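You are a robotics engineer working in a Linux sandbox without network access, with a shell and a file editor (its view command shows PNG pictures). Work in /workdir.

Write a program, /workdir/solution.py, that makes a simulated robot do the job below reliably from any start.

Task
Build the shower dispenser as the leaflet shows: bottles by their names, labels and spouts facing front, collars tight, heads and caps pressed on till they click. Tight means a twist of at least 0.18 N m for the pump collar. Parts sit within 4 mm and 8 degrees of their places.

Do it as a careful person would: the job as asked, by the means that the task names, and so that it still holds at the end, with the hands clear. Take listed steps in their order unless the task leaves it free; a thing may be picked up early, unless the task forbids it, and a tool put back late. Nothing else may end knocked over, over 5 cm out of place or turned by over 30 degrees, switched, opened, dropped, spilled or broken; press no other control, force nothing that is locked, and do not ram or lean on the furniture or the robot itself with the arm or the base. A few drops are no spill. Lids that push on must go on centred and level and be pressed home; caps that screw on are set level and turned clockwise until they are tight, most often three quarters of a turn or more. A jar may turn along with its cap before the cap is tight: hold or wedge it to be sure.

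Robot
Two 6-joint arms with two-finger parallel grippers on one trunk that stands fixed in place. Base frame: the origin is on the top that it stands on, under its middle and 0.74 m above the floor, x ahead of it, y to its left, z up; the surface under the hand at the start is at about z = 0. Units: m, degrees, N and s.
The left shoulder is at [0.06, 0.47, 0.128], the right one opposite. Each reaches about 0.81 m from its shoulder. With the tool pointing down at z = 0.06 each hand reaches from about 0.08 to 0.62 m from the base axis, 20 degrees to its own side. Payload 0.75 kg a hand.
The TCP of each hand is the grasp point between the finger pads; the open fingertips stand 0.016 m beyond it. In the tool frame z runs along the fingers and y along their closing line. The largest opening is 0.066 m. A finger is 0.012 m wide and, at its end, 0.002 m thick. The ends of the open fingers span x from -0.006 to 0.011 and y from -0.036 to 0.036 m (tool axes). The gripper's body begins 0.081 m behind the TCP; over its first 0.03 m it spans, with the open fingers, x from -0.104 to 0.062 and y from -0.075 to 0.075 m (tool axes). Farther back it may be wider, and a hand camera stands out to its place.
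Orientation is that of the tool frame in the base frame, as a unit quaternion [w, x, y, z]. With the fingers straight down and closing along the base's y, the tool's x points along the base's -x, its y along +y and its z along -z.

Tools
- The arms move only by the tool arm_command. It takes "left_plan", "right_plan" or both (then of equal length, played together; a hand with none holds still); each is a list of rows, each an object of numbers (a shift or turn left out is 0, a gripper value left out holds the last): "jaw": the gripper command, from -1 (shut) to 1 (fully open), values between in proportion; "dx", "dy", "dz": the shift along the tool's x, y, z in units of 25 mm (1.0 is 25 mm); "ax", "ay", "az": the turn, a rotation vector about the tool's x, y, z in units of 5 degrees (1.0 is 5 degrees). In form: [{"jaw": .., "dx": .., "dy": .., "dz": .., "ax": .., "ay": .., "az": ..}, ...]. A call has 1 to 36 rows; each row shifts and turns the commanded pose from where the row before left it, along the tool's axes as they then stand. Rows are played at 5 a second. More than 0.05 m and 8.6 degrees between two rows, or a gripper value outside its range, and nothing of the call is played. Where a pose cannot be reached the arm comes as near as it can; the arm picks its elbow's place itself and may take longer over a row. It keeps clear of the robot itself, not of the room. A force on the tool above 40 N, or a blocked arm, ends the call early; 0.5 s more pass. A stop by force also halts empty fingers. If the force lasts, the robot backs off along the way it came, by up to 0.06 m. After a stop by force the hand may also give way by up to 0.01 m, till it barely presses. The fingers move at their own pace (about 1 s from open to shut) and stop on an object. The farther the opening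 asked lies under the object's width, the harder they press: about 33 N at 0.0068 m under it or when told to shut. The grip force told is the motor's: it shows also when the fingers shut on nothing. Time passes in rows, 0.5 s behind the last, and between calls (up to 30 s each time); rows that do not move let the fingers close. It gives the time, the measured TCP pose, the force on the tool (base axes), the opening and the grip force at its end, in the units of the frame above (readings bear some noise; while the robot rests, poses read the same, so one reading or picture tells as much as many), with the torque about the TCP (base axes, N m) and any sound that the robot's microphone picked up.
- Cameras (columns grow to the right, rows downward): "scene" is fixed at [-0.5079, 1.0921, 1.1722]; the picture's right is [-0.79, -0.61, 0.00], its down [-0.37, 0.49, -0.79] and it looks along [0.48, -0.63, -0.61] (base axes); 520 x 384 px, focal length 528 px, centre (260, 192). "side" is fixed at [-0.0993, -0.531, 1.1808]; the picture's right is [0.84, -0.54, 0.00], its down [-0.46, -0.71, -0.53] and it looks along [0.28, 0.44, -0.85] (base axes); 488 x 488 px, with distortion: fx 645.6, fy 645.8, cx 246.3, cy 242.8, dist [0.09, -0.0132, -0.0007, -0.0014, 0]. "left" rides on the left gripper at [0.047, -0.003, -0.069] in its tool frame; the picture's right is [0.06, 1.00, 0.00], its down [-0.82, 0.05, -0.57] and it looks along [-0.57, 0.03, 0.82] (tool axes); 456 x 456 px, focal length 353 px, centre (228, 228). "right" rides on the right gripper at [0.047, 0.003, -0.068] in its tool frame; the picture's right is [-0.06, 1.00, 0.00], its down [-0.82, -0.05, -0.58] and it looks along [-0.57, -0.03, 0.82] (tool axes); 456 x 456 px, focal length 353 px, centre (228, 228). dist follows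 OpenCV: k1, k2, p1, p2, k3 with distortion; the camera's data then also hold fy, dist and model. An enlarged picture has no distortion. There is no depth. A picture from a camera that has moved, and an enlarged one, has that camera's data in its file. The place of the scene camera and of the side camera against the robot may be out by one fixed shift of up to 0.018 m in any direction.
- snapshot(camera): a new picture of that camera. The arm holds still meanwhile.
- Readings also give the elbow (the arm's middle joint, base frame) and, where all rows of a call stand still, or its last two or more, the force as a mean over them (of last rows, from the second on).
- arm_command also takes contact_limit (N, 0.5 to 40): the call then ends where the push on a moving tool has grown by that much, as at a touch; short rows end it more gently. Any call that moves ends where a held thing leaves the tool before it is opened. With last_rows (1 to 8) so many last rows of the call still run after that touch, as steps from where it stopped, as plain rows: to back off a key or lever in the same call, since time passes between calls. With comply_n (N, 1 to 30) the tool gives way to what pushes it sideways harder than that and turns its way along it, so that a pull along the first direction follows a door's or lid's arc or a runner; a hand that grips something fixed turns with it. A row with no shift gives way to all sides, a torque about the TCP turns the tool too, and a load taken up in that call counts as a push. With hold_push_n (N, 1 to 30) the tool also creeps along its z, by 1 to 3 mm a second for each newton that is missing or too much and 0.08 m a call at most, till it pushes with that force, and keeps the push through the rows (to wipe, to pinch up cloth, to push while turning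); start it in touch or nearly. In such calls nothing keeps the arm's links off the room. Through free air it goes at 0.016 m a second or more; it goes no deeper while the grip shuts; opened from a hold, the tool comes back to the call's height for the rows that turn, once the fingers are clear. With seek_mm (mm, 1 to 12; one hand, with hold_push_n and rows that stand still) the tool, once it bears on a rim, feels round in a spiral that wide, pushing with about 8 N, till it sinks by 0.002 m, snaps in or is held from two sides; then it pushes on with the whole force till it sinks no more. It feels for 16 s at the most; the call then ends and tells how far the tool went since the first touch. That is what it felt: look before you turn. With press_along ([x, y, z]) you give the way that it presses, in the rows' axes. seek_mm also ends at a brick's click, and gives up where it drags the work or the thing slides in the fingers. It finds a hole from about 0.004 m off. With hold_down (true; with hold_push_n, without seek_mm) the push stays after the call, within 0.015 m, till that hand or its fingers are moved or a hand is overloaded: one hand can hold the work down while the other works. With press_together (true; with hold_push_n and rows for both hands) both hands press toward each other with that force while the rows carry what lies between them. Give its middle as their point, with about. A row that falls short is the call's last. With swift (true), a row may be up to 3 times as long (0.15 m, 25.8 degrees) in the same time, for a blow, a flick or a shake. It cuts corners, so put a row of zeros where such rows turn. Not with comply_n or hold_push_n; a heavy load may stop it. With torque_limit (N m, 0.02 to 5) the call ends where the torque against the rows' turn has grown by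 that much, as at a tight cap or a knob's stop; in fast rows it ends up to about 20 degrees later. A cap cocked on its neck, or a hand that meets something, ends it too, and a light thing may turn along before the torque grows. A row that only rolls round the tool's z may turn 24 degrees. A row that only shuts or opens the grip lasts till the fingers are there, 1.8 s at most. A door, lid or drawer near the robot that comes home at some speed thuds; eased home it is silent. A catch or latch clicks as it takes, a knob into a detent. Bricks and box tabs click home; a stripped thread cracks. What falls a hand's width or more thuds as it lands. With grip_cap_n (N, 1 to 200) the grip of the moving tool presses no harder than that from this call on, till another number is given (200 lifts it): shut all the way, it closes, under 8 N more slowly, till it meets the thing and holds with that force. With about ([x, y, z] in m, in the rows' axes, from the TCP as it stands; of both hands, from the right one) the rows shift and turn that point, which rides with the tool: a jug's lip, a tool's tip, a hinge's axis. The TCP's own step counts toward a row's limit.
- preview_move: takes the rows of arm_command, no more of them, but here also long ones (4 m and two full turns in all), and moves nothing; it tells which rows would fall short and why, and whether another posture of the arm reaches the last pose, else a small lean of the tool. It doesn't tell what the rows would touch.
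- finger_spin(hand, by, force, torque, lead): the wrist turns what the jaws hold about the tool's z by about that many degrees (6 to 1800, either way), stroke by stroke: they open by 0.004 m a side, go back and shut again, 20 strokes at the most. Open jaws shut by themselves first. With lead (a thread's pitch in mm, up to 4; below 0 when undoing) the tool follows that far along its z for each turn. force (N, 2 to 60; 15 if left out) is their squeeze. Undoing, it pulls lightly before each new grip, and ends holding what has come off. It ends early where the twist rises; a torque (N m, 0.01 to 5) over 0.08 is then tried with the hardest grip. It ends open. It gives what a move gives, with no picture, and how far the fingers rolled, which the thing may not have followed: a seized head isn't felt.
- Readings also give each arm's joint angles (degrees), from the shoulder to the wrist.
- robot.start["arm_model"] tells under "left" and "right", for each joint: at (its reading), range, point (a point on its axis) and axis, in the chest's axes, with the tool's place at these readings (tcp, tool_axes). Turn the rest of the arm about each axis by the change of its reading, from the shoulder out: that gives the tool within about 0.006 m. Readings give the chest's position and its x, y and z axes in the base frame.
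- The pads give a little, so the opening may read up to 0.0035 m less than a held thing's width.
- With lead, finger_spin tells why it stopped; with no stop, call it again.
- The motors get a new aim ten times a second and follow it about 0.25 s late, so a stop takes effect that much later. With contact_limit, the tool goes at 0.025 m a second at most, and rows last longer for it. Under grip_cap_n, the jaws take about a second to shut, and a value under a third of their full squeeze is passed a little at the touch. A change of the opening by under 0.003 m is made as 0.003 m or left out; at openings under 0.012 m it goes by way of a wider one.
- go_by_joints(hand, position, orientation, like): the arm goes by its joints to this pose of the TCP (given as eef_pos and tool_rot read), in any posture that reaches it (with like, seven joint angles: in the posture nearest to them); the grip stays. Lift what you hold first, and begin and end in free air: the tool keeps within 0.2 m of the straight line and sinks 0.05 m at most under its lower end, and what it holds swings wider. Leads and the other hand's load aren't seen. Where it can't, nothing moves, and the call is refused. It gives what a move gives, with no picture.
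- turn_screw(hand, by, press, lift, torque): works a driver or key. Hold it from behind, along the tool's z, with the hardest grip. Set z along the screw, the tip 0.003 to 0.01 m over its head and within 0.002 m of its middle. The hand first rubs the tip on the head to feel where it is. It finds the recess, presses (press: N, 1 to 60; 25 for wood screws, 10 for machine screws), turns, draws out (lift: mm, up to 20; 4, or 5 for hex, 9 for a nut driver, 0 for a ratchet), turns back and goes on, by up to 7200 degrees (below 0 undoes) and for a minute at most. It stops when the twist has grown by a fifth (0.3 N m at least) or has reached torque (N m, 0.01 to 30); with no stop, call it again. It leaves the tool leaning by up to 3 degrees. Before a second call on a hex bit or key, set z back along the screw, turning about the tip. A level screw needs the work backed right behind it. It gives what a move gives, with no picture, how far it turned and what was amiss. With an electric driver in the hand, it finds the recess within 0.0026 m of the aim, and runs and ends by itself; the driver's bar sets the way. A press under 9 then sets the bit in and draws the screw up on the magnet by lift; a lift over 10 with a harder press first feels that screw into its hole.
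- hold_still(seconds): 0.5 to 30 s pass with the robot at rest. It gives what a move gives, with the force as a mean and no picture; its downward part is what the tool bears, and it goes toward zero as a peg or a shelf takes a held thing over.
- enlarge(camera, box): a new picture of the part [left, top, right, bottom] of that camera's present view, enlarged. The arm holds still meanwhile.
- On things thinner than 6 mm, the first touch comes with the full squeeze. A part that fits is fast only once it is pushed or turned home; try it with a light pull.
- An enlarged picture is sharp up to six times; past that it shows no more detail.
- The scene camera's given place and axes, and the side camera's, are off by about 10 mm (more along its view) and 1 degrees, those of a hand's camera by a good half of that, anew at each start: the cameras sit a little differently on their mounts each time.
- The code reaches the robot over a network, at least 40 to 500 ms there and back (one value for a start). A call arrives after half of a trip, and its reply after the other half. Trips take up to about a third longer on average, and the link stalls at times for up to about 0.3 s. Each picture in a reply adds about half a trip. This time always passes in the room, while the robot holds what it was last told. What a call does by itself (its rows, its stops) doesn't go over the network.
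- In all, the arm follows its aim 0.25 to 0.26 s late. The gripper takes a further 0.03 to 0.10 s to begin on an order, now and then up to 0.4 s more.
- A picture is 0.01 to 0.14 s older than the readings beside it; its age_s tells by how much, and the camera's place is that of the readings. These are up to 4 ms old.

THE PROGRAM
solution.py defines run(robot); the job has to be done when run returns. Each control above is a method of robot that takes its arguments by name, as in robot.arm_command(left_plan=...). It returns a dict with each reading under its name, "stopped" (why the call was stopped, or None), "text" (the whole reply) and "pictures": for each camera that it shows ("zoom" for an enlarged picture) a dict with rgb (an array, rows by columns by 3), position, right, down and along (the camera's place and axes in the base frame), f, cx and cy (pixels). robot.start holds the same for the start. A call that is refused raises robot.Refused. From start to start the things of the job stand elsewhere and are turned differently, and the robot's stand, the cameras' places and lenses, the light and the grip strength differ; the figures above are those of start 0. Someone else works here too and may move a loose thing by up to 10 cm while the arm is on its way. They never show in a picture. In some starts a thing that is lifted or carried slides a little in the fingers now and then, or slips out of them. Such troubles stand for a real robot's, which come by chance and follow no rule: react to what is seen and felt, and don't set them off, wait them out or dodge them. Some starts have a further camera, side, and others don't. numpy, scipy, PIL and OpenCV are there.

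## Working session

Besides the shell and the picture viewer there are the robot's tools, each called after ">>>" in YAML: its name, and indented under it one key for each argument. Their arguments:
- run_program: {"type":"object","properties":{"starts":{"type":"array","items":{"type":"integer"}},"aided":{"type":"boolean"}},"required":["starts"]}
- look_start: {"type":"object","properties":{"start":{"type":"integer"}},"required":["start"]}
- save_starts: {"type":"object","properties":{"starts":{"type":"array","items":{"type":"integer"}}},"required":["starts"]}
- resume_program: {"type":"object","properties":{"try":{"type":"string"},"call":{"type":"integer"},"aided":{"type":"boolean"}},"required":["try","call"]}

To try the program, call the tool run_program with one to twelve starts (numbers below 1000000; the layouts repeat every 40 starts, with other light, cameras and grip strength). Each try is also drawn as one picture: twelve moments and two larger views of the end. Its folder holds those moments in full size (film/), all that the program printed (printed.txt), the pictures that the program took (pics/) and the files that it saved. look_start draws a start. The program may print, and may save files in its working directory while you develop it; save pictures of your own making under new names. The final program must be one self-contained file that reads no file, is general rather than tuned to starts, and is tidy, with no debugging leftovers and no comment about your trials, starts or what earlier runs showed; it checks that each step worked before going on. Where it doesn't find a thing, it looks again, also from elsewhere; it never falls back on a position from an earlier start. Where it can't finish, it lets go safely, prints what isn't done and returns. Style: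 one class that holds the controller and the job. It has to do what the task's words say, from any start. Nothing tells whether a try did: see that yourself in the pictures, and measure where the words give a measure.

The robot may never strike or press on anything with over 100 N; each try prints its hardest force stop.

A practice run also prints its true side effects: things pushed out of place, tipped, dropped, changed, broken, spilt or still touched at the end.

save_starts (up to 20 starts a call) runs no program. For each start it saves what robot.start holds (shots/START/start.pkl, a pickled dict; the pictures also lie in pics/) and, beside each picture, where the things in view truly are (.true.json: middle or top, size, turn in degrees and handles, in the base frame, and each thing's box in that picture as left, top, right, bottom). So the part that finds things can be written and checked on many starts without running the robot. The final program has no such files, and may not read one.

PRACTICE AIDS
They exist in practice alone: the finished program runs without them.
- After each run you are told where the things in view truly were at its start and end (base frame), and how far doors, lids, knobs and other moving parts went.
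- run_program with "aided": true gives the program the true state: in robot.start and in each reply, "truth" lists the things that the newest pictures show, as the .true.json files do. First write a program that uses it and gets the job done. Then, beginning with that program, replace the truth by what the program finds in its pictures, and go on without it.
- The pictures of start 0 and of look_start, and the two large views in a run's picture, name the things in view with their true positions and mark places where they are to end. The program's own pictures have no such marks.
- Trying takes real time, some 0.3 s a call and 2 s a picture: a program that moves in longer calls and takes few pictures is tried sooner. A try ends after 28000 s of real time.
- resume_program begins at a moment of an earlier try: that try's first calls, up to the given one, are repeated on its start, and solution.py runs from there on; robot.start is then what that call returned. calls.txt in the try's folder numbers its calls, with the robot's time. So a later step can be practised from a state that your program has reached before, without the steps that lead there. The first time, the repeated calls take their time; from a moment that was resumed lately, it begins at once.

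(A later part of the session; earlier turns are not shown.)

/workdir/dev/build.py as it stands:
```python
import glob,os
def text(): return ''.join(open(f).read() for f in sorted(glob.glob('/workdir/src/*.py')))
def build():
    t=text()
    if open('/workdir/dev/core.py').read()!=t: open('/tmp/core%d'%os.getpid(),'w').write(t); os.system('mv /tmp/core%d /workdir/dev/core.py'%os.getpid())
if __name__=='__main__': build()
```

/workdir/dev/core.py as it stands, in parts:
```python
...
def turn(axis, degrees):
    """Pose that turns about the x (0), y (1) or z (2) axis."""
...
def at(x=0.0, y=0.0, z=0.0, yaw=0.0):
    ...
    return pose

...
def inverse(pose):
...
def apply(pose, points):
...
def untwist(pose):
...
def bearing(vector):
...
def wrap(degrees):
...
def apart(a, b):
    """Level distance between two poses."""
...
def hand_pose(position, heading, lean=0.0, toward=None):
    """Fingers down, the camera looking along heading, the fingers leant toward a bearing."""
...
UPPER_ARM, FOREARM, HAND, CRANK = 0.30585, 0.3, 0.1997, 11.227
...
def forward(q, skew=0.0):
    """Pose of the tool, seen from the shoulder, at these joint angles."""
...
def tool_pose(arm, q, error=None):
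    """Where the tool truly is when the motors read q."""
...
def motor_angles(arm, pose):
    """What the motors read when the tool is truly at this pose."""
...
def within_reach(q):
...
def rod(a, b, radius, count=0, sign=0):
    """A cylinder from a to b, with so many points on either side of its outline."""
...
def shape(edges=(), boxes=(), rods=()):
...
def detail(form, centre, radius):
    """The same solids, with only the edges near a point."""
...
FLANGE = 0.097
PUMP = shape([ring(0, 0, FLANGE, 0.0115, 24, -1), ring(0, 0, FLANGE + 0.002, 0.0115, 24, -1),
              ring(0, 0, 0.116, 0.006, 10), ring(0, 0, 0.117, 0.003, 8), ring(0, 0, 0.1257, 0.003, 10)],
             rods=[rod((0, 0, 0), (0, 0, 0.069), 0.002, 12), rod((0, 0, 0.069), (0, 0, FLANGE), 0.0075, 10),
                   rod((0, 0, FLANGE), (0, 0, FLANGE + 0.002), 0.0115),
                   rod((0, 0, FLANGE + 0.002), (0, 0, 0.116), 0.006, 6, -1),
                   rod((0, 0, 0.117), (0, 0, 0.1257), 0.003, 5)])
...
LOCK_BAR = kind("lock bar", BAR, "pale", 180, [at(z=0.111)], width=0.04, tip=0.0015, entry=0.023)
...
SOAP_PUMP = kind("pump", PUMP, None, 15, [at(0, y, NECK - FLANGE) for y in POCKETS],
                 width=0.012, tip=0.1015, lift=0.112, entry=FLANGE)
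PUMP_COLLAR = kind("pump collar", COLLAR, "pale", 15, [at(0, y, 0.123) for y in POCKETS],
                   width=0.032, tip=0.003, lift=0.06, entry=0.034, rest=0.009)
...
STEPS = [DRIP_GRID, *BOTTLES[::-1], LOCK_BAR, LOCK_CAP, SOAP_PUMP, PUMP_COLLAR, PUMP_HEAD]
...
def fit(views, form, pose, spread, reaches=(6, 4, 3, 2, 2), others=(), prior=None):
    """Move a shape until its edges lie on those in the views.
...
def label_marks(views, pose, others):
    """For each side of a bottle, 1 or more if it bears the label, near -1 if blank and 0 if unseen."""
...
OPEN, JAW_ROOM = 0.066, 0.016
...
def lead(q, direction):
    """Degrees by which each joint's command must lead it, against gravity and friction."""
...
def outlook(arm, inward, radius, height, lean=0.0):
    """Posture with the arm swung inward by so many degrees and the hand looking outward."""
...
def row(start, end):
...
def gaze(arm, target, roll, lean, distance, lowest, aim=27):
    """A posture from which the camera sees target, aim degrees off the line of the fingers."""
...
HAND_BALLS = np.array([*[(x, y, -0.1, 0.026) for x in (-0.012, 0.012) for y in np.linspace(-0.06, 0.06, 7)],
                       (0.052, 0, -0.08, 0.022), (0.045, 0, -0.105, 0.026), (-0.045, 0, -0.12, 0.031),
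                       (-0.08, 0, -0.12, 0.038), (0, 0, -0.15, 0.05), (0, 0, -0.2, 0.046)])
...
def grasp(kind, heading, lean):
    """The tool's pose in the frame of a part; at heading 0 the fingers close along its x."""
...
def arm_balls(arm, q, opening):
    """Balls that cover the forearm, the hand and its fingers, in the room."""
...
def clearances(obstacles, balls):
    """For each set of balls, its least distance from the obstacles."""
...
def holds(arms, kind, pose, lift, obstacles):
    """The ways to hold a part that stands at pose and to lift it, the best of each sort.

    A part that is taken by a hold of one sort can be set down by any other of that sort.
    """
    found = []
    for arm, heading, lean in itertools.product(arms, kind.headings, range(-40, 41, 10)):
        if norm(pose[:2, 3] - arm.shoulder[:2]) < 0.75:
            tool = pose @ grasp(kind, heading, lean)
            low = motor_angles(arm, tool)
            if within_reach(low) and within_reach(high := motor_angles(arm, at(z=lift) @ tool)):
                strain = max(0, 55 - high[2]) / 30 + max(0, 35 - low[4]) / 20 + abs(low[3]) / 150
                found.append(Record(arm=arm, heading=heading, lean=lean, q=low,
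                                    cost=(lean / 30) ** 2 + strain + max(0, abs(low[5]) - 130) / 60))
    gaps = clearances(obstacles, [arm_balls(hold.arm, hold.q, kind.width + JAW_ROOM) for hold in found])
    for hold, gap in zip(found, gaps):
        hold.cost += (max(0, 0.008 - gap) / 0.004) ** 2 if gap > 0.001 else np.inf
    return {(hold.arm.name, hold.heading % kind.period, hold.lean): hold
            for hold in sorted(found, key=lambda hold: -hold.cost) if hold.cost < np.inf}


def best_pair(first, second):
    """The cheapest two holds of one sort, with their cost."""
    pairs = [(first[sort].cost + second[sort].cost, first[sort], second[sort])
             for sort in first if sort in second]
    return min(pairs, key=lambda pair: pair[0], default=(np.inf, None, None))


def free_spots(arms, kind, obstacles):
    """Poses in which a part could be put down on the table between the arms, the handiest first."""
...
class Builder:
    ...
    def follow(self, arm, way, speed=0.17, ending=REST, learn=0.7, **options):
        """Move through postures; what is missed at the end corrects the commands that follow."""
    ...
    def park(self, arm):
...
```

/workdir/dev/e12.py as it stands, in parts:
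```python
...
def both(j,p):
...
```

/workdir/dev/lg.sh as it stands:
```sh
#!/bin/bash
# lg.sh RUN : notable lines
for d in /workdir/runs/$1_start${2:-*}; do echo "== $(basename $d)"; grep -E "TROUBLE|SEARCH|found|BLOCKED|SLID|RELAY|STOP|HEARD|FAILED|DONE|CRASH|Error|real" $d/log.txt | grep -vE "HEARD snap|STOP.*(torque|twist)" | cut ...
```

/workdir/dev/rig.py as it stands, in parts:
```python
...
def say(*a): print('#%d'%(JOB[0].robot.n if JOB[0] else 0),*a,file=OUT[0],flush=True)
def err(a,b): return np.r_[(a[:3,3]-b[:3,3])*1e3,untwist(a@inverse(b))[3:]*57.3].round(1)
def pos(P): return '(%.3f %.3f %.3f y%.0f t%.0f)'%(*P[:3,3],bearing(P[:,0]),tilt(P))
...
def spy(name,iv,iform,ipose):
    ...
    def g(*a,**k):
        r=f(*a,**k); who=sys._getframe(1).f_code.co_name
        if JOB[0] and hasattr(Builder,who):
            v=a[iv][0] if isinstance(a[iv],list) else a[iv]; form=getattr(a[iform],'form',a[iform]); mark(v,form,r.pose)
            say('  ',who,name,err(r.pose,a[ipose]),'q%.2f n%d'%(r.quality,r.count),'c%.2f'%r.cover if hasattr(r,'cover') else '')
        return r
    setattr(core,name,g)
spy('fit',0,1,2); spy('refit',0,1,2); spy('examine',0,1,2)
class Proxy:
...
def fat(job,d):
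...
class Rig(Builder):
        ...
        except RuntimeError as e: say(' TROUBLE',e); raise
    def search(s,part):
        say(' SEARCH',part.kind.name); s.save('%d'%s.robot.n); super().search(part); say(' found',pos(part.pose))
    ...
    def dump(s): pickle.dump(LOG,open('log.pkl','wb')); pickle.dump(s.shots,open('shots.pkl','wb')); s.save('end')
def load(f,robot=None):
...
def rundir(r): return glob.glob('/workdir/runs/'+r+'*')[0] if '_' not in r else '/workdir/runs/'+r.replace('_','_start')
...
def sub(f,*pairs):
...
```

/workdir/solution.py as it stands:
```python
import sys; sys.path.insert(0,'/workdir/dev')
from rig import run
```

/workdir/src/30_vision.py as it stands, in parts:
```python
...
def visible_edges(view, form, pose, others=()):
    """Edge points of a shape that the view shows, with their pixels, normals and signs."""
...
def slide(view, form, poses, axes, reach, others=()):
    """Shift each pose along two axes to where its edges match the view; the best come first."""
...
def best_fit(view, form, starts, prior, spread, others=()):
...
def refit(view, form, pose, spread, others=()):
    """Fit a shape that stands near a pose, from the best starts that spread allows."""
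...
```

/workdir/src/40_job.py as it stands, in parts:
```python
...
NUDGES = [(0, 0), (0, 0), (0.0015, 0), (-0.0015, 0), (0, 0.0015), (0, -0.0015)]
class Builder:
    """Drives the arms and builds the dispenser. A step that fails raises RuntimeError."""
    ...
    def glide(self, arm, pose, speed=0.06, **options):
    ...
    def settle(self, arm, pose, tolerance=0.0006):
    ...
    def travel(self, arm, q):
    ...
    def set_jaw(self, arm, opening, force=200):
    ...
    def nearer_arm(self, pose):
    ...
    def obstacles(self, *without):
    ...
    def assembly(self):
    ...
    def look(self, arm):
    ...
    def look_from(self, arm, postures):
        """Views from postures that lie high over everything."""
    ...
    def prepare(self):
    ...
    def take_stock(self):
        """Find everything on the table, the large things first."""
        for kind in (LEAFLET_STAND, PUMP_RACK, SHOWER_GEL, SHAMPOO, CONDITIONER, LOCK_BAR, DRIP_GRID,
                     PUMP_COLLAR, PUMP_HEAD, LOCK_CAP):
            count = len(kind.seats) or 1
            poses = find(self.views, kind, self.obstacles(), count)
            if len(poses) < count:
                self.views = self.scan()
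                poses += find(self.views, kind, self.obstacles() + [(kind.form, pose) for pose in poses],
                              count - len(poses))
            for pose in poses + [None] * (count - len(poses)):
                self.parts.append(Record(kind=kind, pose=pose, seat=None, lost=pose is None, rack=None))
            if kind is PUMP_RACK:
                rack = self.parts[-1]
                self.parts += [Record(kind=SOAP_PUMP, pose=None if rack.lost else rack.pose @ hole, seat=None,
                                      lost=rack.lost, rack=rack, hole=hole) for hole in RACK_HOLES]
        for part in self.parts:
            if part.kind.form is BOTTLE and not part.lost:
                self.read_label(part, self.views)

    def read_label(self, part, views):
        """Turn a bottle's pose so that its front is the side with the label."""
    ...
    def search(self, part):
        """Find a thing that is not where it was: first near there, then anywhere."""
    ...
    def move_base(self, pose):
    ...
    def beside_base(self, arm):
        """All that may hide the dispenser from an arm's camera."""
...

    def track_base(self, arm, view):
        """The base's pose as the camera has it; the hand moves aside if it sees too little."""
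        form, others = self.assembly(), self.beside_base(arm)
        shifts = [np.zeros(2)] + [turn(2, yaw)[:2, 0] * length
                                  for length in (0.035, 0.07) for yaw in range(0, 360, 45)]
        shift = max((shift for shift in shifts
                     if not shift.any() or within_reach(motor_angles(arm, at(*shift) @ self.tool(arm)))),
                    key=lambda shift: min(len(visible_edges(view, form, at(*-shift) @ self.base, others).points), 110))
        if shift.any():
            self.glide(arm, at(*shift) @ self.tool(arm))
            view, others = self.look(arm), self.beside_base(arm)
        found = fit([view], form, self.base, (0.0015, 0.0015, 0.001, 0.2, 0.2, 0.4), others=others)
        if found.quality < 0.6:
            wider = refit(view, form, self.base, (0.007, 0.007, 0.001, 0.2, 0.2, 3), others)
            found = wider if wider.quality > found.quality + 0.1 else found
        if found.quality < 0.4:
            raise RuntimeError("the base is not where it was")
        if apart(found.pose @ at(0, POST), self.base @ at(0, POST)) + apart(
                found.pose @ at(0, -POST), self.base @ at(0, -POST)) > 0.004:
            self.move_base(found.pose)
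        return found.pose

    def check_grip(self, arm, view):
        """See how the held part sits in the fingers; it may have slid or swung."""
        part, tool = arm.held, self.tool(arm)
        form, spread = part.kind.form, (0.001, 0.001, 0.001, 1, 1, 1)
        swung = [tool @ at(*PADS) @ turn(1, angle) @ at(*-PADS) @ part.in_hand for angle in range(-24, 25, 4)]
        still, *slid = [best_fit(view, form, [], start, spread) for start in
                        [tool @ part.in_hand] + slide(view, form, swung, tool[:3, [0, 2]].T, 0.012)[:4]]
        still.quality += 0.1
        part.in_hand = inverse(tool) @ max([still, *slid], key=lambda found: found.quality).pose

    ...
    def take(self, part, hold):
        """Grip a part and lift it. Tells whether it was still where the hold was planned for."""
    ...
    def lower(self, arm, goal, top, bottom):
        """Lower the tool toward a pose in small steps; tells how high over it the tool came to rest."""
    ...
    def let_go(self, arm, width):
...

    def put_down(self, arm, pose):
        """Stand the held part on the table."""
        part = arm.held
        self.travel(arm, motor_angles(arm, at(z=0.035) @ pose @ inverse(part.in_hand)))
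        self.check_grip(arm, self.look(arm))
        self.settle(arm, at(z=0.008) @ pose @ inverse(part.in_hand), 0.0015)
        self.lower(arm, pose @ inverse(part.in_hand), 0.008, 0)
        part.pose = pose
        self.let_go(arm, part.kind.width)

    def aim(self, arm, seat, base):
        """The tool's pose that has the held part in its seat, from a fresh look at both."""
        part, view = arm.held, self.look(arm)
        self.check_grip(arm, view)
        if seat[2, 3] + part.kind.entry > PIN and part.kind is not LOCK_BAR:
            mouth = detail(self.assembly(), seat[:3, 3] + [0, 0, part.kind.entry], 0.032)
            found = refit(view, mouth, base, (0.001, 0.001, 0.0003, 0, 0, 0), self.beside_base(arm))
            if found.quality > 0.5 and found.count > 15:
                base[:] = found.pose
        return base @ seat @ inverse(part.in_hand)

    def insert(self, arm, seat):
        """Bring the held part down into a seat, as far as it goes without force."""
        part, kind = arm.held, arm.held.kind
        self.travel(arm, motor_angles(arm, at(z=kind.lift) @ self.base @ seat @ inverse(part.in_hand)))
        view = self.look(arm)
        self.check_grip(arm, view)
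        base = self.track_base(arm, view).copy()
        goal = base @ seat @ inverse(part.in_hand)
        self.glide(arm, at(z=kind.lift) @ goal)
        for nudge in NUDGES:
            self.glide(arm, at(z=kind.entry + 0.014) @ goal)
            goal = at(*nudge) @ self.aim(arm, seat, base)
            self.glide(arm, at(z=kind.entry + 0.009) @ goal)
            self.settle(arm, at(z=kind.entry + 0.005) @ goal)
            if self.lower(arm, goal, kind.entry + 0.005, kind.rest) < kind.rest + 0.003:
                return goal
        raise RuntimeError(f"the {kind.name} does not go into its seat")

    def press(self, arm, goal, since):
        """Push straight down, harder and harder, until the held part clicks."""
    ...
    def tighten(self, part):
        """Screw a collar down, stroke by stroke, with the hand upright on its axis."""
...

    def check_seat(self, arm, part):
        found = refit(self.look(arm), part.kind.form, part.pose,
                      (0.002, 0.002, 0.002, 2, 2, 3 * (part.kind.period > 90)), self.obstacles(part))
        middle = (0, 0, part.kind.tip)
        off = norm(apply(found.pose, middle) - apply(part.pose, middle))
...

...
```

```bash
cd /workdir/dev; cat > lq.py <<'E'
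"""lq.py RUN arm a b : motion log"""
from rig import *
for l in pickle.load(open(rundir(sys.argv[1])+'/log.pkl','rb')):
    if int(sys.argv[3])<=l['call']<=int(sys.argv[4]): a=l[{'l':'left','r':'right'}[sys.argv[2]]]; print(l['call'],'T',(a['T']*1e3).round(1),'q',a['q'].round().astype(int),'c-q',(a['c']-a['q']).round(1),'w',a['w'],'F',a['F'][:3])
E
python lq.py 030_5 l 212 219; python sv.py 030_0 4 400 302 490 873 388
```

```text
213 T [301.5 115.4 153.6] q [-56  15  84   3  83  34] c-q [ 0.2 -1.1 -0.4 -0.3  0.2  0.5] w 0.066 F [0.4, -0.3, -3.1]
214 T [213.4 425.   68.5] q [-25 -24 146  10  67  48] c-q [ 0.3  1.1  0.3  0.6 -0.3  0.1] w 0.066 F [0.6, 1.5, 4.0]
216 T [214.2 425.2  64.2] q [-25 -23 146  10  65  48] c-q [ 1.7  6.6  4.4  2.3 -9.6 -1.1] w 0.0657 F [1.2, -0.9, 5.5]
218 T [212.9 425.6  63.2] q [-25 -23 147  10  65  48] c-q [ 1.7  6.7  4.1  2.2 -9.6 -0.8] w 0.0558 F [1.4, -1.6, 2.5]
219 T [210.5 429.9  62.9] q [-24 -23 147  10  66  48] c-q [  2.2   9.1   5.6   3.4 -13.   -1.7] w 0.0554 F [1.7, -1.6, 6.4]
```

View /workdir/view/a.png

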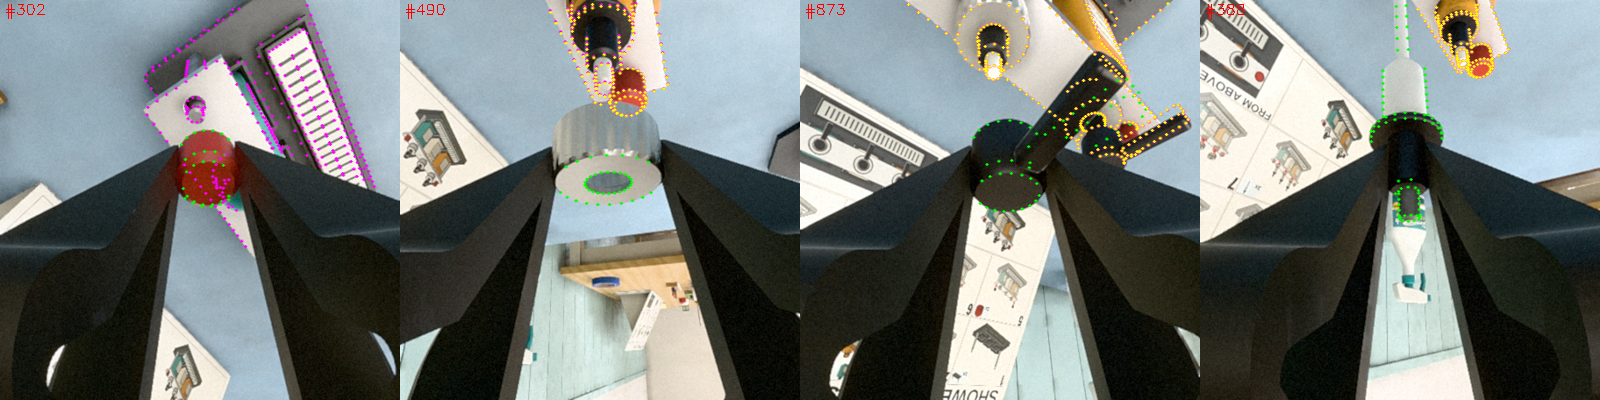

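```bash
cd /workdir; cat > dev/e20.py <<'E'
from rig import *
def run(robot):
    j=Rig(robot); arm=j.arms[0]; j.park(j.arms[1]); j.follow(arm,[outlook(arm,25,.3,.2)]); rng=np.random.default_rng(0); D=[]
    Q=[np.array([-23,-16,152,13,53,47.])]
    while len(Q)<400:
        r=rng.uniform(.11,.27); a=np.radians(rng.uniform(-110,20)); T=hand_pose((.06+r*np.cos(a),.47+r*np.sin(a),rng.choice([.018,.018,.05,.08])),rng.uniform(0,360),rng.uniform(-30,30)); q=motor_angles(arm,T)
        if within_reach(q): Q.append(q)
    for i,q in enumerate(Q):
        W=np.linspace(arm.command,q,5); r=robot.preview_move(left_plan=[row(a,b) for a,b in zip(W,W[1:])]); D.append((q,r['text']))
        if i<4: print(q.round(),{k:v for k,v in r.items() if k!='text'},r['text'][:500])
    pickle.dump(D,open('pv.pkl','wb'))
E
printf "import sys; sys.path.insert(0,'/workdir/dev')\nfrom e20 import run\n" > solution.py
```

```text
(no output)
```

>>> run_program:
  starts: [5]
  aided: true

```text
start 5: the program ran to its end; ended at 64 s after 402 calls; force stops 0; side effects: none; picture: runs/031_start5/film.png
truly, at the start (base frame, m): lock bar middle [0.21, 0.441, 0.004], turned -74.0 degrees; drip grid middle [0.134, 0.238, 0.007], turned -166.0 degrees; shampoo dispenser bottle middle [0.548, 0.259, 0.056], turned 73.0 degrees; soap pump middle [0.413, -0.1, 0.074], turned -60.0 degrees; conditioner dispenser bottle middle [0.411, 0.336, 0.056], turned -178.0 degrees; soap pump middle [0.438, -0.144, 0.074], turned -60.0 degrees; shower gel dispenser bottle middle [0.435, 0.19, 0.056], turned -162.0 degrees; soap pump middle [0.462, -0.187, 0.074], turned -60.0 degrees; pump collar middle [0.285, -0.119, 0.008], turned -81.0 degrees; pump head middle [0.179, -0.093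, 0.009], turned -67.0 degrees; pump collar middle [0.321, -0.229, 0.008], turned -107.0 degrees; pump head middle [0.18, -0.172, 0.009], turned -60.0 degrees; pump collar middle [0.302, -0.294, 0.008], turned -80.0 degrees; pump head middle [0.15, -0.27, 0.009], turned -97.0 degrees; lock cap middle [0.129, 0.159, 0.008], turned 23.0 degrees; lock cap middle [0.176, 0.043, 0.008], turned 150.0 degrees
truly, at the end (base frame, m): lock bar middle [0.21, 0.441, 0.004], turned -74.0 degrees; drip grid middle [0.134, 0.238, 0.007], turned -166.0 degrees; shampoo dispenser bottle middle [0.548, 0.259, 0.056], turned 73.0 degrees; soap pump middle [0.413, -0.1, 0.074], turned -60.0 degrees; conditioner dispenser bottle middle [0.411, 0.336, 0.056], turned -178.0 degrees; soap pump middle [0.438, -0.144, 0.074], turned -60.0 degrees; shower gel dispenser bottle middle [0.435, 0.19, 0.056], turned -162.0 degrees; soap pump middle [0.462, -0.187, 0.074], turned -60.0 degrees; pump collar middle [0.285, -0.119, 0.008], turned -81.0 degrees; pump head middle [0.179, -0.093, 0.009], turned -67.0 degrees; pump collar middle [0.321, -0.229, 0.008], turned -107.0 degrees; pump head middle [0.18, -0.172, 0.009], turned -60.0 degrees; pump collar middle [0.302, -0.294, 0.008], turned -80.0 degrees; pump head middle [0.15, -0.27, 0.009], turned -97.0 degrees; lock cap middle [0.129, 0.159, 0.008], turned 23.0 degrees; lock cap middle [0.176, 0.043, 0.008], turned 150.0 degrees
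 0, 'foot_top_z': [0.0, 0.016]}], 'pictures': {}} every row is in reach
[-16.   8. 122.  16.  75.  28.] {'stopped': None, 'every row is in reach': '', 'truth': [{'name': 'lock bar', 'centre': [0.21, 0.441, 0.004], 'size': [0.248, 0.04, 0.008], 'yaw': -74.0, 'tilt': 0, 'foot_top_z': [0.0, 0.008]}, {'name': 'drip grid', 'centre': [0.134, 0.238, 0.007], 'size': [0.19, 0.026, 0.014], 'yaw': -166.0, 'tilt': 0, 'foot_top_z': [0.0, 0.014]}, {'name': 'shampoo dispenser bottle', 'centre': [0.548, 0.259, 0.056], 'size': [0.046, 0.046, 0.112], 'yaw': 73.0, 'tilt': 0, 'foot_top_z': [0.0, 0.112]}, {'name': 'soap pump', 'centre': [0.413, -0.1, 0.074], 'size': [0.023, 0.023, 0.126], 'yaw': -60.0, 'tilt': 0, 'foot_top_z': [0.011, 0.137]}, {'name': 'conditioner dispenser bottle', 'centre': [0.411, 0.336, 0.056], 'size': [0.046, 0.046, 0.112], 'yaw': -178.0, 'tilt': 0, 'foot_top_z': [0.0, 0.112]}, {'name': 'soap pump', 'centre': [0.438, -0.144, 0.074], 'size': [0.023, 0.023, 0.126], 'yaw': -60.0, 'tilt': 0, 'foot_top_z': [0.011, 0.137]}, {'name': 'shower gel dispenser bottle', 'centre': [0.435, 0.19, 0.056], 'size': [0.046, 0.046, 0.112], 'yaw': -162.0, 'tilt': 0, 'foot_top_z': [0.0, 0.112]}, {'name': 'soap pump', 'centre': [0.462, -0.187, 0.074], 'size': [0.023, 0.023, 0.126], 'yaw': -60.0, 'tilt': 0, 'foot_top_z': [0.011, 0.137]}, {'name': 'pump collar', 'centre': [0.285, -0.119, 0.008], 'size': [0.032, 0.032, 0.016], 'yaw': -81.0, 'tilt': 0, 'foot_top_z': [0.0, 0.016]}, {'name': 'pump head', 'centre': [0.179, -0.093, 0.009], 'size': [0.021, 0.05, 0.018], 'yaw': -67.0, 'tilt': 0, 'foot_top_z': [0.0, 0.018]}, {'name': 'pump collar', 'centre': [0.321, -0.229, 0.008], 'size': [0.032, 0.032, 0.016], 'yaw': -107.0, 'tilt': 0, 'foot_top_z': [0.0, 0.016]}, {'name': 'pump head', 'centre': [0.18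, -0.172, 0.009], 'size': [0.021, 0.05, 0.018], 'yaw': -60.0, 'tilt': 0, 'foot_top_z': [0.0, 0.018]}, {'name': 'pump collar', 'centre': [0.302, -0.294, 0.008], 'size': [0.032, 0.032, 0.016], 'yaw': -80.0, 'tilt': 0, 'foot_top_z': [0.0, 0.016]}, {'name': 'pump head', 'centre': [0.15, -0.27, 0.009], 'size': [0.021, 0.05, 0.018], 'yaw': -97.0, 'tilt': 0, 'foot_top_z': [0.0, 0.018]}, {'name': 'lock cap', 'centre': [0.129, 0.159, 0.008], 'size': [0.018, 0.018, 0.016], 'yaw': 23.0, 'tilt': 0, 'foot_top_z': [0.0, 0.016]}, {'name': 'lock cap', 'centre': [0.176, 0.043, 0.008], 'size': [0.018, 0.018, 0.016], 'yaw': 150.0, 'tilt': 0, 'foot_top_z': [0.0, 0.016]}], 'pictures': {}} every row is in reach
```

```bash
cd /workdir/dev; cat > k2.py <<'E'
from rig import *
import re,collections
D=pickle.load(open('../runs/031_start5/pv.pkl','rb')); print(D[0][1][:600]); print(collections.Counter(re.sub(r'[\d.]+','N',t.split('\n')[0])[:130] for q,t in D).most_common(6))
arm=load('../runs/030_start5/end.ck').arms[0]; arm.error*=0; R=[]
for q,t in D:
    b=arm_balls(arm,q,OPEN)[:len(HAND_BALLS)]; e=apply(at(*arm.shoulder)@turn(2,q[0])@turn(1,q[1]),(0,0,.3))
    R.append((t.startswith('every'),(norm(b[:,:2]-arm.shoulder[:2],axis=1)-b[:,3]).min(),clearances([(shape(rods=[rod(arm.shoulder-[0,0,.1],arm.shoulder,.001),rod(arm.shoulder,e,.001)]),np.eye(4))],[b])[0],norm(forward(q)[:2,3]),norm((forward(q)@at(z=-HAND))[:2,3]),*q))
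R=np.array(R); print(R[R[:,0]==0][:,1:].round(3)[:14]); print(R[R[:,0]==1][:,1:].min(0),R[R[:,0]==1][:,1:].max(0)); print(R[R[:,0]==0][:,1:].min(0),R[R[:,0]==0][:,1:].max(0))
import pickle; m=pickle.load(open('../shots/0/start.pkl','rb'))['arm_model']['left']; print([x['range'] for x in m['joints']] if 'joints' in m else m.keys())
E
python k2.py
```

```text
left hand would fall short: row 4 (row 4: the arm would meet the robot's body; short by 0.017 m and 4.0 degrees; no clear posture reaches the last pose from here; it does with the tool turned by [-3.0, 14.0, 3.0] degrees about the base axes)
[('every row is in reach', 280), ("left hand would fall short: row N (row N: the arm would meet the robot's body; short by N m and N degrees; no clear posture reache", 119), ("left hand would fall short: row N, N (row N: the arm would meet the robot's body; short by N m and N degrees; no clear posture rea", 1)]
[[   0.087    1.       0.159    0.183  -23.     -16.     152.      13.      53.      47.   ]
 [   0.075    1.       0.158    0.168  -67.09   -18.694  154.951   12.766   48.298 -120.723]
 [   0.021    0.024    0.132    0.097  -26.174  -44.893  162.019    8.125   53.817  140.416]
 [   0.013    0.012    0.118    0.093  -13.122  -35.04   168.98   -31.236   52.92   -63.967]
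 [   0.064    1.       0.168    0.113  -68.607  -36.786  162.206  -31.937   47.779   85.288]
 [   0.032    0.035    0.116    0.078  -29.171  -44.826  169.412   11.625   45.77   -46.803]
 [   0.037    0.039    0.121    0.113    5.465  -40.434  159.511   -4.289   58.996 -116.338]
 [   0.067    0.079    0.137    0.125  -61.174  -29.877  161.816    2.52    44.861  -30.603]
 [   0.083    1.       0.141    0.192   -7.515   -9.262  152.053  -22.114   59.771  150.725]
 [   0.031    0.034    0.122    0.116  -34.032  -39.296  159.196   -7.735   59.41   -93.933]
 [   0.059    0.073    0.12     0.136   -8.842  -33.596  156.357   -4.615   62.115  -38.106]
 [   0.078    1.       0.13     0.185 -119.737  -24.136  146.623   12.834   76.287 -150.176]
 [   0.066    0.07     0.125    0.127  -35.356  -29.576  161.544    0.495   48.59    33.386]
 [   0.038    0.039    0.12     0.096   12.916  -45.46   162.094  -10.187   57.798 -119.518]]
[   0.0305    0.0368    0.1279    0.0799 -128.9719  -54.495   115.9759  -41.5295   22.4816 -166.7682] [  0.2388   1.       0.2697   0.3642  37.7062  17.0827 160.0281  47.4806  81.1587 167.1662]
[  -0.0096   -0.0099    0.11      0.0408 -134.8085  -66.7978  143.1293  -37.2463   16.457  -167.825 ] [  0.1065   1.       0.2189   0.2121  49.1007  -6.5964 169.704   43.5648  82.6838 167.6956]
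dict_keys(['at', 'range', 'point', 'axis', 'slides', 'tcp', 'tool_axes'])
```

```bash
cd /workdir/dev; python - <<'E'
from rig import sub
sub('22','(0, 0, FLANGE), 0.0075, 10)','(0, 0, FLANGE), 0.007, 10)')
sub('37','strain = max(0, 55 - high[2]) / 30 + max(0, 35 - low[4]) / 20 + abs(low[3]) / 150','''strain = (max(0, 55 - high[2], low[2] - 140) / 30 + abs(low[3]) / 150
                          + max(0, 35 - low[4]) / 20 + max(0, abs(low[5]) - 130) / 60)''',
'''q=low,
                                    cost=(lean / 30) ** 2 + strain + max(0, abs(low[5]) - 130) / 60))''','q=low, cost=(lean / 30) ** 2 + strain))')
s=open('../src/40_job.py').read()
def cut(a,b,new):
    global s
    i=s.index('    def %s('%a); k=s.index('    def %s('%b) if b else len(s); s=s[:i]+new+s[k:]
cut('track_base','check_grip','''    def sight_dispenser(self, arm, view):
        """The base's pose as a view has it, or None if the view does not show it near its place."""
        form, others = self.assembly(), self.beside_base(arm)
        found = fit([view], form, self.base, (0.0015, 0.0015, 0.0007, 0.15, 0.15, 0.5), (8, 6, 4, 3, 3), others)
        if found.quality < 0.6:
            wider = refit(view, form, self.base, (0.006, 0.006, 0.0007, 0.15, 0.15, 3), others)
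            agreed = apart(wider.pose, found.pose) < 0.003
            found = found if agreed else wider
            if found.quality < (0.38 if agreed else 0.55):
                return None
        if found.count > 150:
            self.move_base(found.pose)
        return found.pose

    def track_base(self, arm, view):
        """The base's pose from over a seat; the hand moves aside if it sees too little."""
        form, others, tool = self.assembly(), self.beside_base(arm), self.tool(arm)
        shifts = [turn(2, yaw)[:2, 0] * length for length in (0, 0.035, 0.07) for yaw in range(0, 360, 45)]
        shift = max((shift for shift in shifts
                     if not shift.any() or within_reach(motor_angles(arm, at(*shift) @ tool))),
                    key=lambda shift: min(160, len(visible_edges(view, form, at(*-shift) @ self.base,
                                                                 others).points)))
        if shift.any():
            self.glide(arm, at(*shift) @ tool)
            view = self.look(arm)
        return self.sight_dispenser(arm, view)

    def find_base(self, arm):
        """Look for the base from high up, after it has been moved."""
        form, found = self.assembly(), []
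        for roll, lean in ((0, 10), (70, 10), (-70, 10), (0, 30)):
            q = gaze(arm, apply(self.base, (-0.02, 0, 0.04)), roll, lean, 0.38, 0.3, 18)
            for view in self.look_from(arm, [q]):
                others = self.beside_base(arm)
                starts = slide(view, form, [at(x, y) @ self.base @ turn(2, yaw) for yaw in range(-36, 37, 3)
                                            for x in (-0.08, 0, 0.08) for y in (-0.08, 0, 0.08)],
                               np.eye(3)[:2], 0.04, others)
                found += [best_fit(view, form, [], start, (0.003, 0.003, 0.0007, 0.15, 0.15, 2), others)
                          for start in starts[:4]]
            best = max(found, key=lambda match: (match.quality - 0.4) * match.count, default=None)
            if best and best.quality > 0.5 and best.count > 150:
                return self.move_base(best.pose)
        raise RuntimeError("the base is not to be seen")

''')
cut('plan','take','''    def allows(self, hold):
        """Whether the robot, which keeps clear of itself, would go to a hold."""
        way = np.linspace(hold.arm.command, hold.q, 9)
        preview = self.robot.preview_move(**{hold.arm.name + "_plan": [row(*step) for step in zip(way, way[1:])]})
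        return "last pose" not in preview["text"]

    def plan(self, part, goal):
        """A hold to take a part by, how it is turned when set down, and where: at goal or on the way."""
        kind, others = part.kind, self.obstacles(part)
        here = holds(self.arms, kind, part.pose, kind.entry + 0.03, others)
        there = holds(self.arms, kind, goal, kind.lift, others)
        stations = free_spots(self.arms, kind, others)[:40]
        if kind is SOAP_PUMP:
            stations = [self.base @ seat for seat in kind.seats if self.in_seat(seat) is None]
        options, detour = [], 2 if kind.clicks else 5
        for place in [goal, *stations]:
            ends = there if place is goal else holds(self.arms, kind, place, kind.entry + 0.03, others)
            onward = 0 if place is goal else detour + min([np.inf] + [pair[0] for pair in pairs(ends, there)])
            for cost, first, second in pairs(here, ends):
                if cost + onward >= min([np.inf] + [option[0] for option in options]):
                    break
                if self.allows(first) and self.allows(second):
                    options.append((cost + onward, first, turn(2, second.heading - first.heading), place))
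            if options and options[-1][0] < detour + 1:
                break
        if not options:
            raise RuntimeError(f"no arm can bring the {kind.name} to its place")
        return options[-1][1:]

''')
cut('put_down','press','''    def put_down(self, arm, pose):
        """Stand the held part on the table, or hang a pump back in its rack."""
        part = arm.held
        top = 0.008 + FLANGE * (part.kind is SOAP_PUMP)
        self.travel(arm, motor_angles(arm, at(z=top + 0.02) @ pose @ inverse(part.in_hand)))
        self.check_grip(arm, self.look(arm))
        self.settle(arm, at(z=top) @ pose @ inverse(part.in_hand), 0.001)
        self.lower(arm, pose @ inverse(part.in_hand), top, 0)
        part.pose = pose
        self.let_go(arm, part.kind.width)

    def aim(self, arm, seat, base):
        """The tool's pose that has the held part in its seat, from a fresh look at both."""
        part, view = arm.held, self.look(arm)
        self.check_grip(arm, view)
        if part.kind.clicks:
            mouth = detail(self.assembly(), seat[:3, 3] + [0, 0, part.kind.entry], 0.032)
            found = refit(view, mouth, base, (0.001, 0.001, 0.0003, 0, 0, 0), self.beside_base(arm))
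            if found.quality > 0.5 and found.count > 12:
                base = found.pose
        return base @ seat @ inverse(part.in_hand)

    def insert(self, arm, seat):
        """Bring the held part down into a seat, as far as it goes without force."""
        part, kind = arm.held, arm.held.kind
        for searched in (False, True):
            self.travel(arm, motor_angles(arm, at(z=kind.lift) @ self.base @ seat @ inverse(part.in_hand)))
            view = self.look(arm)
            self.check_grip(arm, view)
            base = self.track_base(arm, view)
            if base is not None or searched:
                break
            self.find_base(arm)
        base = self.base if base is None else base
        goal = base @ seat @ inverse(part.in_hand)
        self.glide(arm, at(z=kind.lift) @ goal)
        for nudge in NUDGES:
            self.glide(arm, at(z=kind.entry + 0.014) @ goal)
            goal = at(*nudge) @ self.aim(arm, seat, base)
            self.glide(arm, at(z=kind.entry + 0.009) @ goal)
            self.settle(arm, at(z=kind.entry + 0.005) @ goal)
            if self.lower(arm, goal, kind.entry + 0.005, kind.rest) < kind.rest + 0.003:
                return goal
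        raise RuntimeError(f"the {kind.name} does not go into its seat")

''')
cut('check_seat',None,'''    def sits(self, arm, part):
        """Whether a part is seen where it was put; if it is not, it counts as lost."""
        view, socket = self.look(arm), inverse(self.base) @ part.pose
        base = self.sight_dispenser(arm, view)
        part.pose = (self.base if base is None else base) @ socket
        found = refit(view, part.kind.form, part.pose,
                      (0.002, 0.002, 0.002, 2, 2, 3 * (part.kind.period > 90)), self.obstacles(part))
        off = untwist(inverse(part.pose @ at(z=part.kind.tip)) @ found.pose @ at(z=part.kind.tip))
        return found.quality > 0.3 and norm(off[:3]) < 0.0045 and math.degrees(norm(off[3:])) < 7

    def bring(self, part, seat):
        """Take a part to its seat, by way of other places if need be."""
        for _ in range(6):
            if part.lost:
                self.search(part)
            goal = self.base @ seat
            hold, turned, place = self.plan(part, goal)
            arm, socket = hold.arm, inverse(self.base) @ place
            if not self.take(part, hold):
                continue
            if place is not goal and part.kind is not SOAP_PUMP:
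                self.put_down(arm, place @ turned)
                continue
            since = len(self.sounds)
            home = self.insert(arm, socket @ turned)
            if part.kind.clicks:
                self.press(arm, home, since)
            part.pose = self.base @ socket @ at(z=0 if part.kind.clicks else part.kind.rest)
            self.let_go(arm, part.kind.width)
            if not self.sits(arm, part) and not part.kind.clicks:
                raise RuntimeError(f"the {part.kind.name} does not sit in its place")
            if place is goal:
                part.seat, part.pose = seat, self.base @ seat
                return
        raise RuntimeError(f"the {part.kind.name} could not be taken")

    def free_hands(self):
        """After a mishap: back off, and stand down what is held."""
        for arm in self.arms:
            if arm.parked:
                continue
            part = arm.held
            if not part:
                self.set_jaw(arm, arm.opening + 0.008)
            self.glide(arm, at(z=0.04 + (part.kind.entry if part else 0)) @ self.tool(arm), learn=0, may_stop=True)
            arm.bias, arm.command = np.zeros(6), arm.q + lead(arm.q, arm.direction)
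            if part:
                places = free_spots([arm], part.kind, self.obstacles())
                if part.kind is SOAP_PUMP:
                    places = [part.home.pose @ part.hole]
                for pose in (place @ turn(2, yaw) for place in places for yaw in range(0, 360, 30)):
                    q = motor_angles(arm, pose @ inverse(part.in_hand))
                    if within_reach(q) and 60 < q[2] < 138 and clearances(
                            self.obstacles(), [arm_balls(arm, q, arm.opening + JAW_ROOM)])[0] > 0.001:
                        self.put_down(arm, pose)
                        break
                else:
                    raise RuntimeError(f"there is no room to put the {part.kind.name} down")

    def attempt(self, step, *arguments):
        for tries in range(5):
            try:
                if tries:
                    self.free_hands()
                return step(*arguments)
            except RuntimeError as trouble:
                if tries == 4:
                    raise
                print("Trying again:", trouble)

    def in_seat(self, seat):
        return next((part for part in self.parts if part.seat is seat), None)

    def install(self, kind, seat):
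        loose = [part for part in self.parts if part.kind is kind and part.seat is None]
        part = min(loose, key=lambda part: np.inf if part.lost else apart(part.pose, self.base @ seat))
        self.attempt(self.bring, part, seat)
        if kind is PUMP_COLLAR:
            self.attempt(self.tighten, part)

    def check_labels(self):
        """Look at the bottles from the front, and turn any that shows no label there."""
        arm, target = self.nearer_arm(self.base), apply(self.base, (-0.023, 0, 0.06))
        roll = wrap(bearing(self.base[:, 0]) - bearing(target - arm.shoulder))
        views = self.look_from(arm, [gaze(arm, target, roll, 0, 0.25, 0.2, 24)])
        for kind in BOTTLES:
            part = self.in_seat(kind.seats[0])
            if views and label_marks(views, part.pose, self.obstacles(part))[0] < -0.25:
                self.read_label(part, views)
                if part.pose[:3, 0] @ self.base[:3, 0] < 0.7:
                    part.seat = None
                    self.install(kind, kind.seats[0])

    def build(self):
        if not self.parts:
            self.prepare()
            self.take_stock()
        for kind in STEPS:
            for seat in kind.seats:
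                if self.in_seat(seat) is None:
                    if kind is LOCK_BAR:
                        self.check_labels()
                    self.install(kind, seat)
        for arm in self.arms:
            self.park(arm)


def run(robot):
    try:
        Builder(robot).build()
    except RuntimeError as trouble:
        print("Not done:", trouble)
''')
s=s.replace('lost=rack.lost, rack=rack, hole=hole)','lost=rack.lost, rack=rack, home=rack, hole=hole)')
open('../src/40_job.py','w').write(s)
sub('37','''def best_pair(first, second):
    """The cheapest two holds of one sort, with their cost."""
    pairs = [(first[sort].cost + second[sort].cost, first[sort], second[sort])
             for sort in first if sort in second]
    return min(pairs, key=lambda pair: pair[0], default=(np.inf, None, None))''','''def pairs(first, second):
    """All pairs of holds of one sort with their cost, the cheapest first."""
    return sorted(((first[sort].cost + second[sort].cost, first[sort], second[sort])
                   for sort in first if sort in second), key=lambda pair: pair[0])''')
s=open('rig.py').read(); s=s.replace("            return r\n        return g\ndef slim","            if k=='arm_command' and 'short' in r['text']: say('  SHORT',[l for l in r['text'].split('\\n') if 'short' in l][0][:200])\n            return r\n        return g\ndef slim")
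s=s.replace("    def search(s,part):","    def tighten(s,part):\n        try: super().tighten(part)\n        except RuntimeError as e: say(' TROUBLE',e); raise\n    def find_base(s,arm):\n        say(' SEARCH base'); super().find_base(arm); say(' found',pos(s.base))\n    def search(s,part):"); open('rig.py','w').write(s)
E
sed -i 's/STOP|HEARD/STOP|SHORT|HEARD/' lg.sh
cat > k3.py <<'E'
from rig import *
R=rundir('030_0'); j=load(R+'/end.ck'); D={d['n']:d for d in pickle.load(open(R+'/shots.pkl','rb'))}
for n,lean in((334,40),(338,40),(343,40),(384,30),(388,30),(391,30)):
    v=fat(j,D[n]); T=tool_pose(v.arm,v.q); P=T@inverse(grasp(SOAP_PUMP,0,lean)); f=best_fit(v,PUMP,[],P,(.003,.003,.003,2,2,2)); c=at(z=.105); print(n,err(inverse(T)@f.pose@c,inverse(T)@P@c),round(f.quality,2))
E
python k3.py; printf "import sys; sys.path.insert(0,'/workdir/dev')\nfrom rig import run\n" > ../solution.py
```

```text
334 [-1.7  0.3  5.  -0.3  1.4  0.3] 0.54
338 [-1.   0.3  2.6 -0.1  1.1  0.1] 0.61
343 [-1.6  0.4  4.8  0.2  1.9 -0.2] 0.62
384 [-1.3  0.4  1.9 -0.4  1.4  0.2] 0.55
388 [-1.   0.3  0.9 -0.3  0.8  0.2] 0.67
391 [-0.9  0.2  0.7 -0.4  0.7  0.2] 0.67
```

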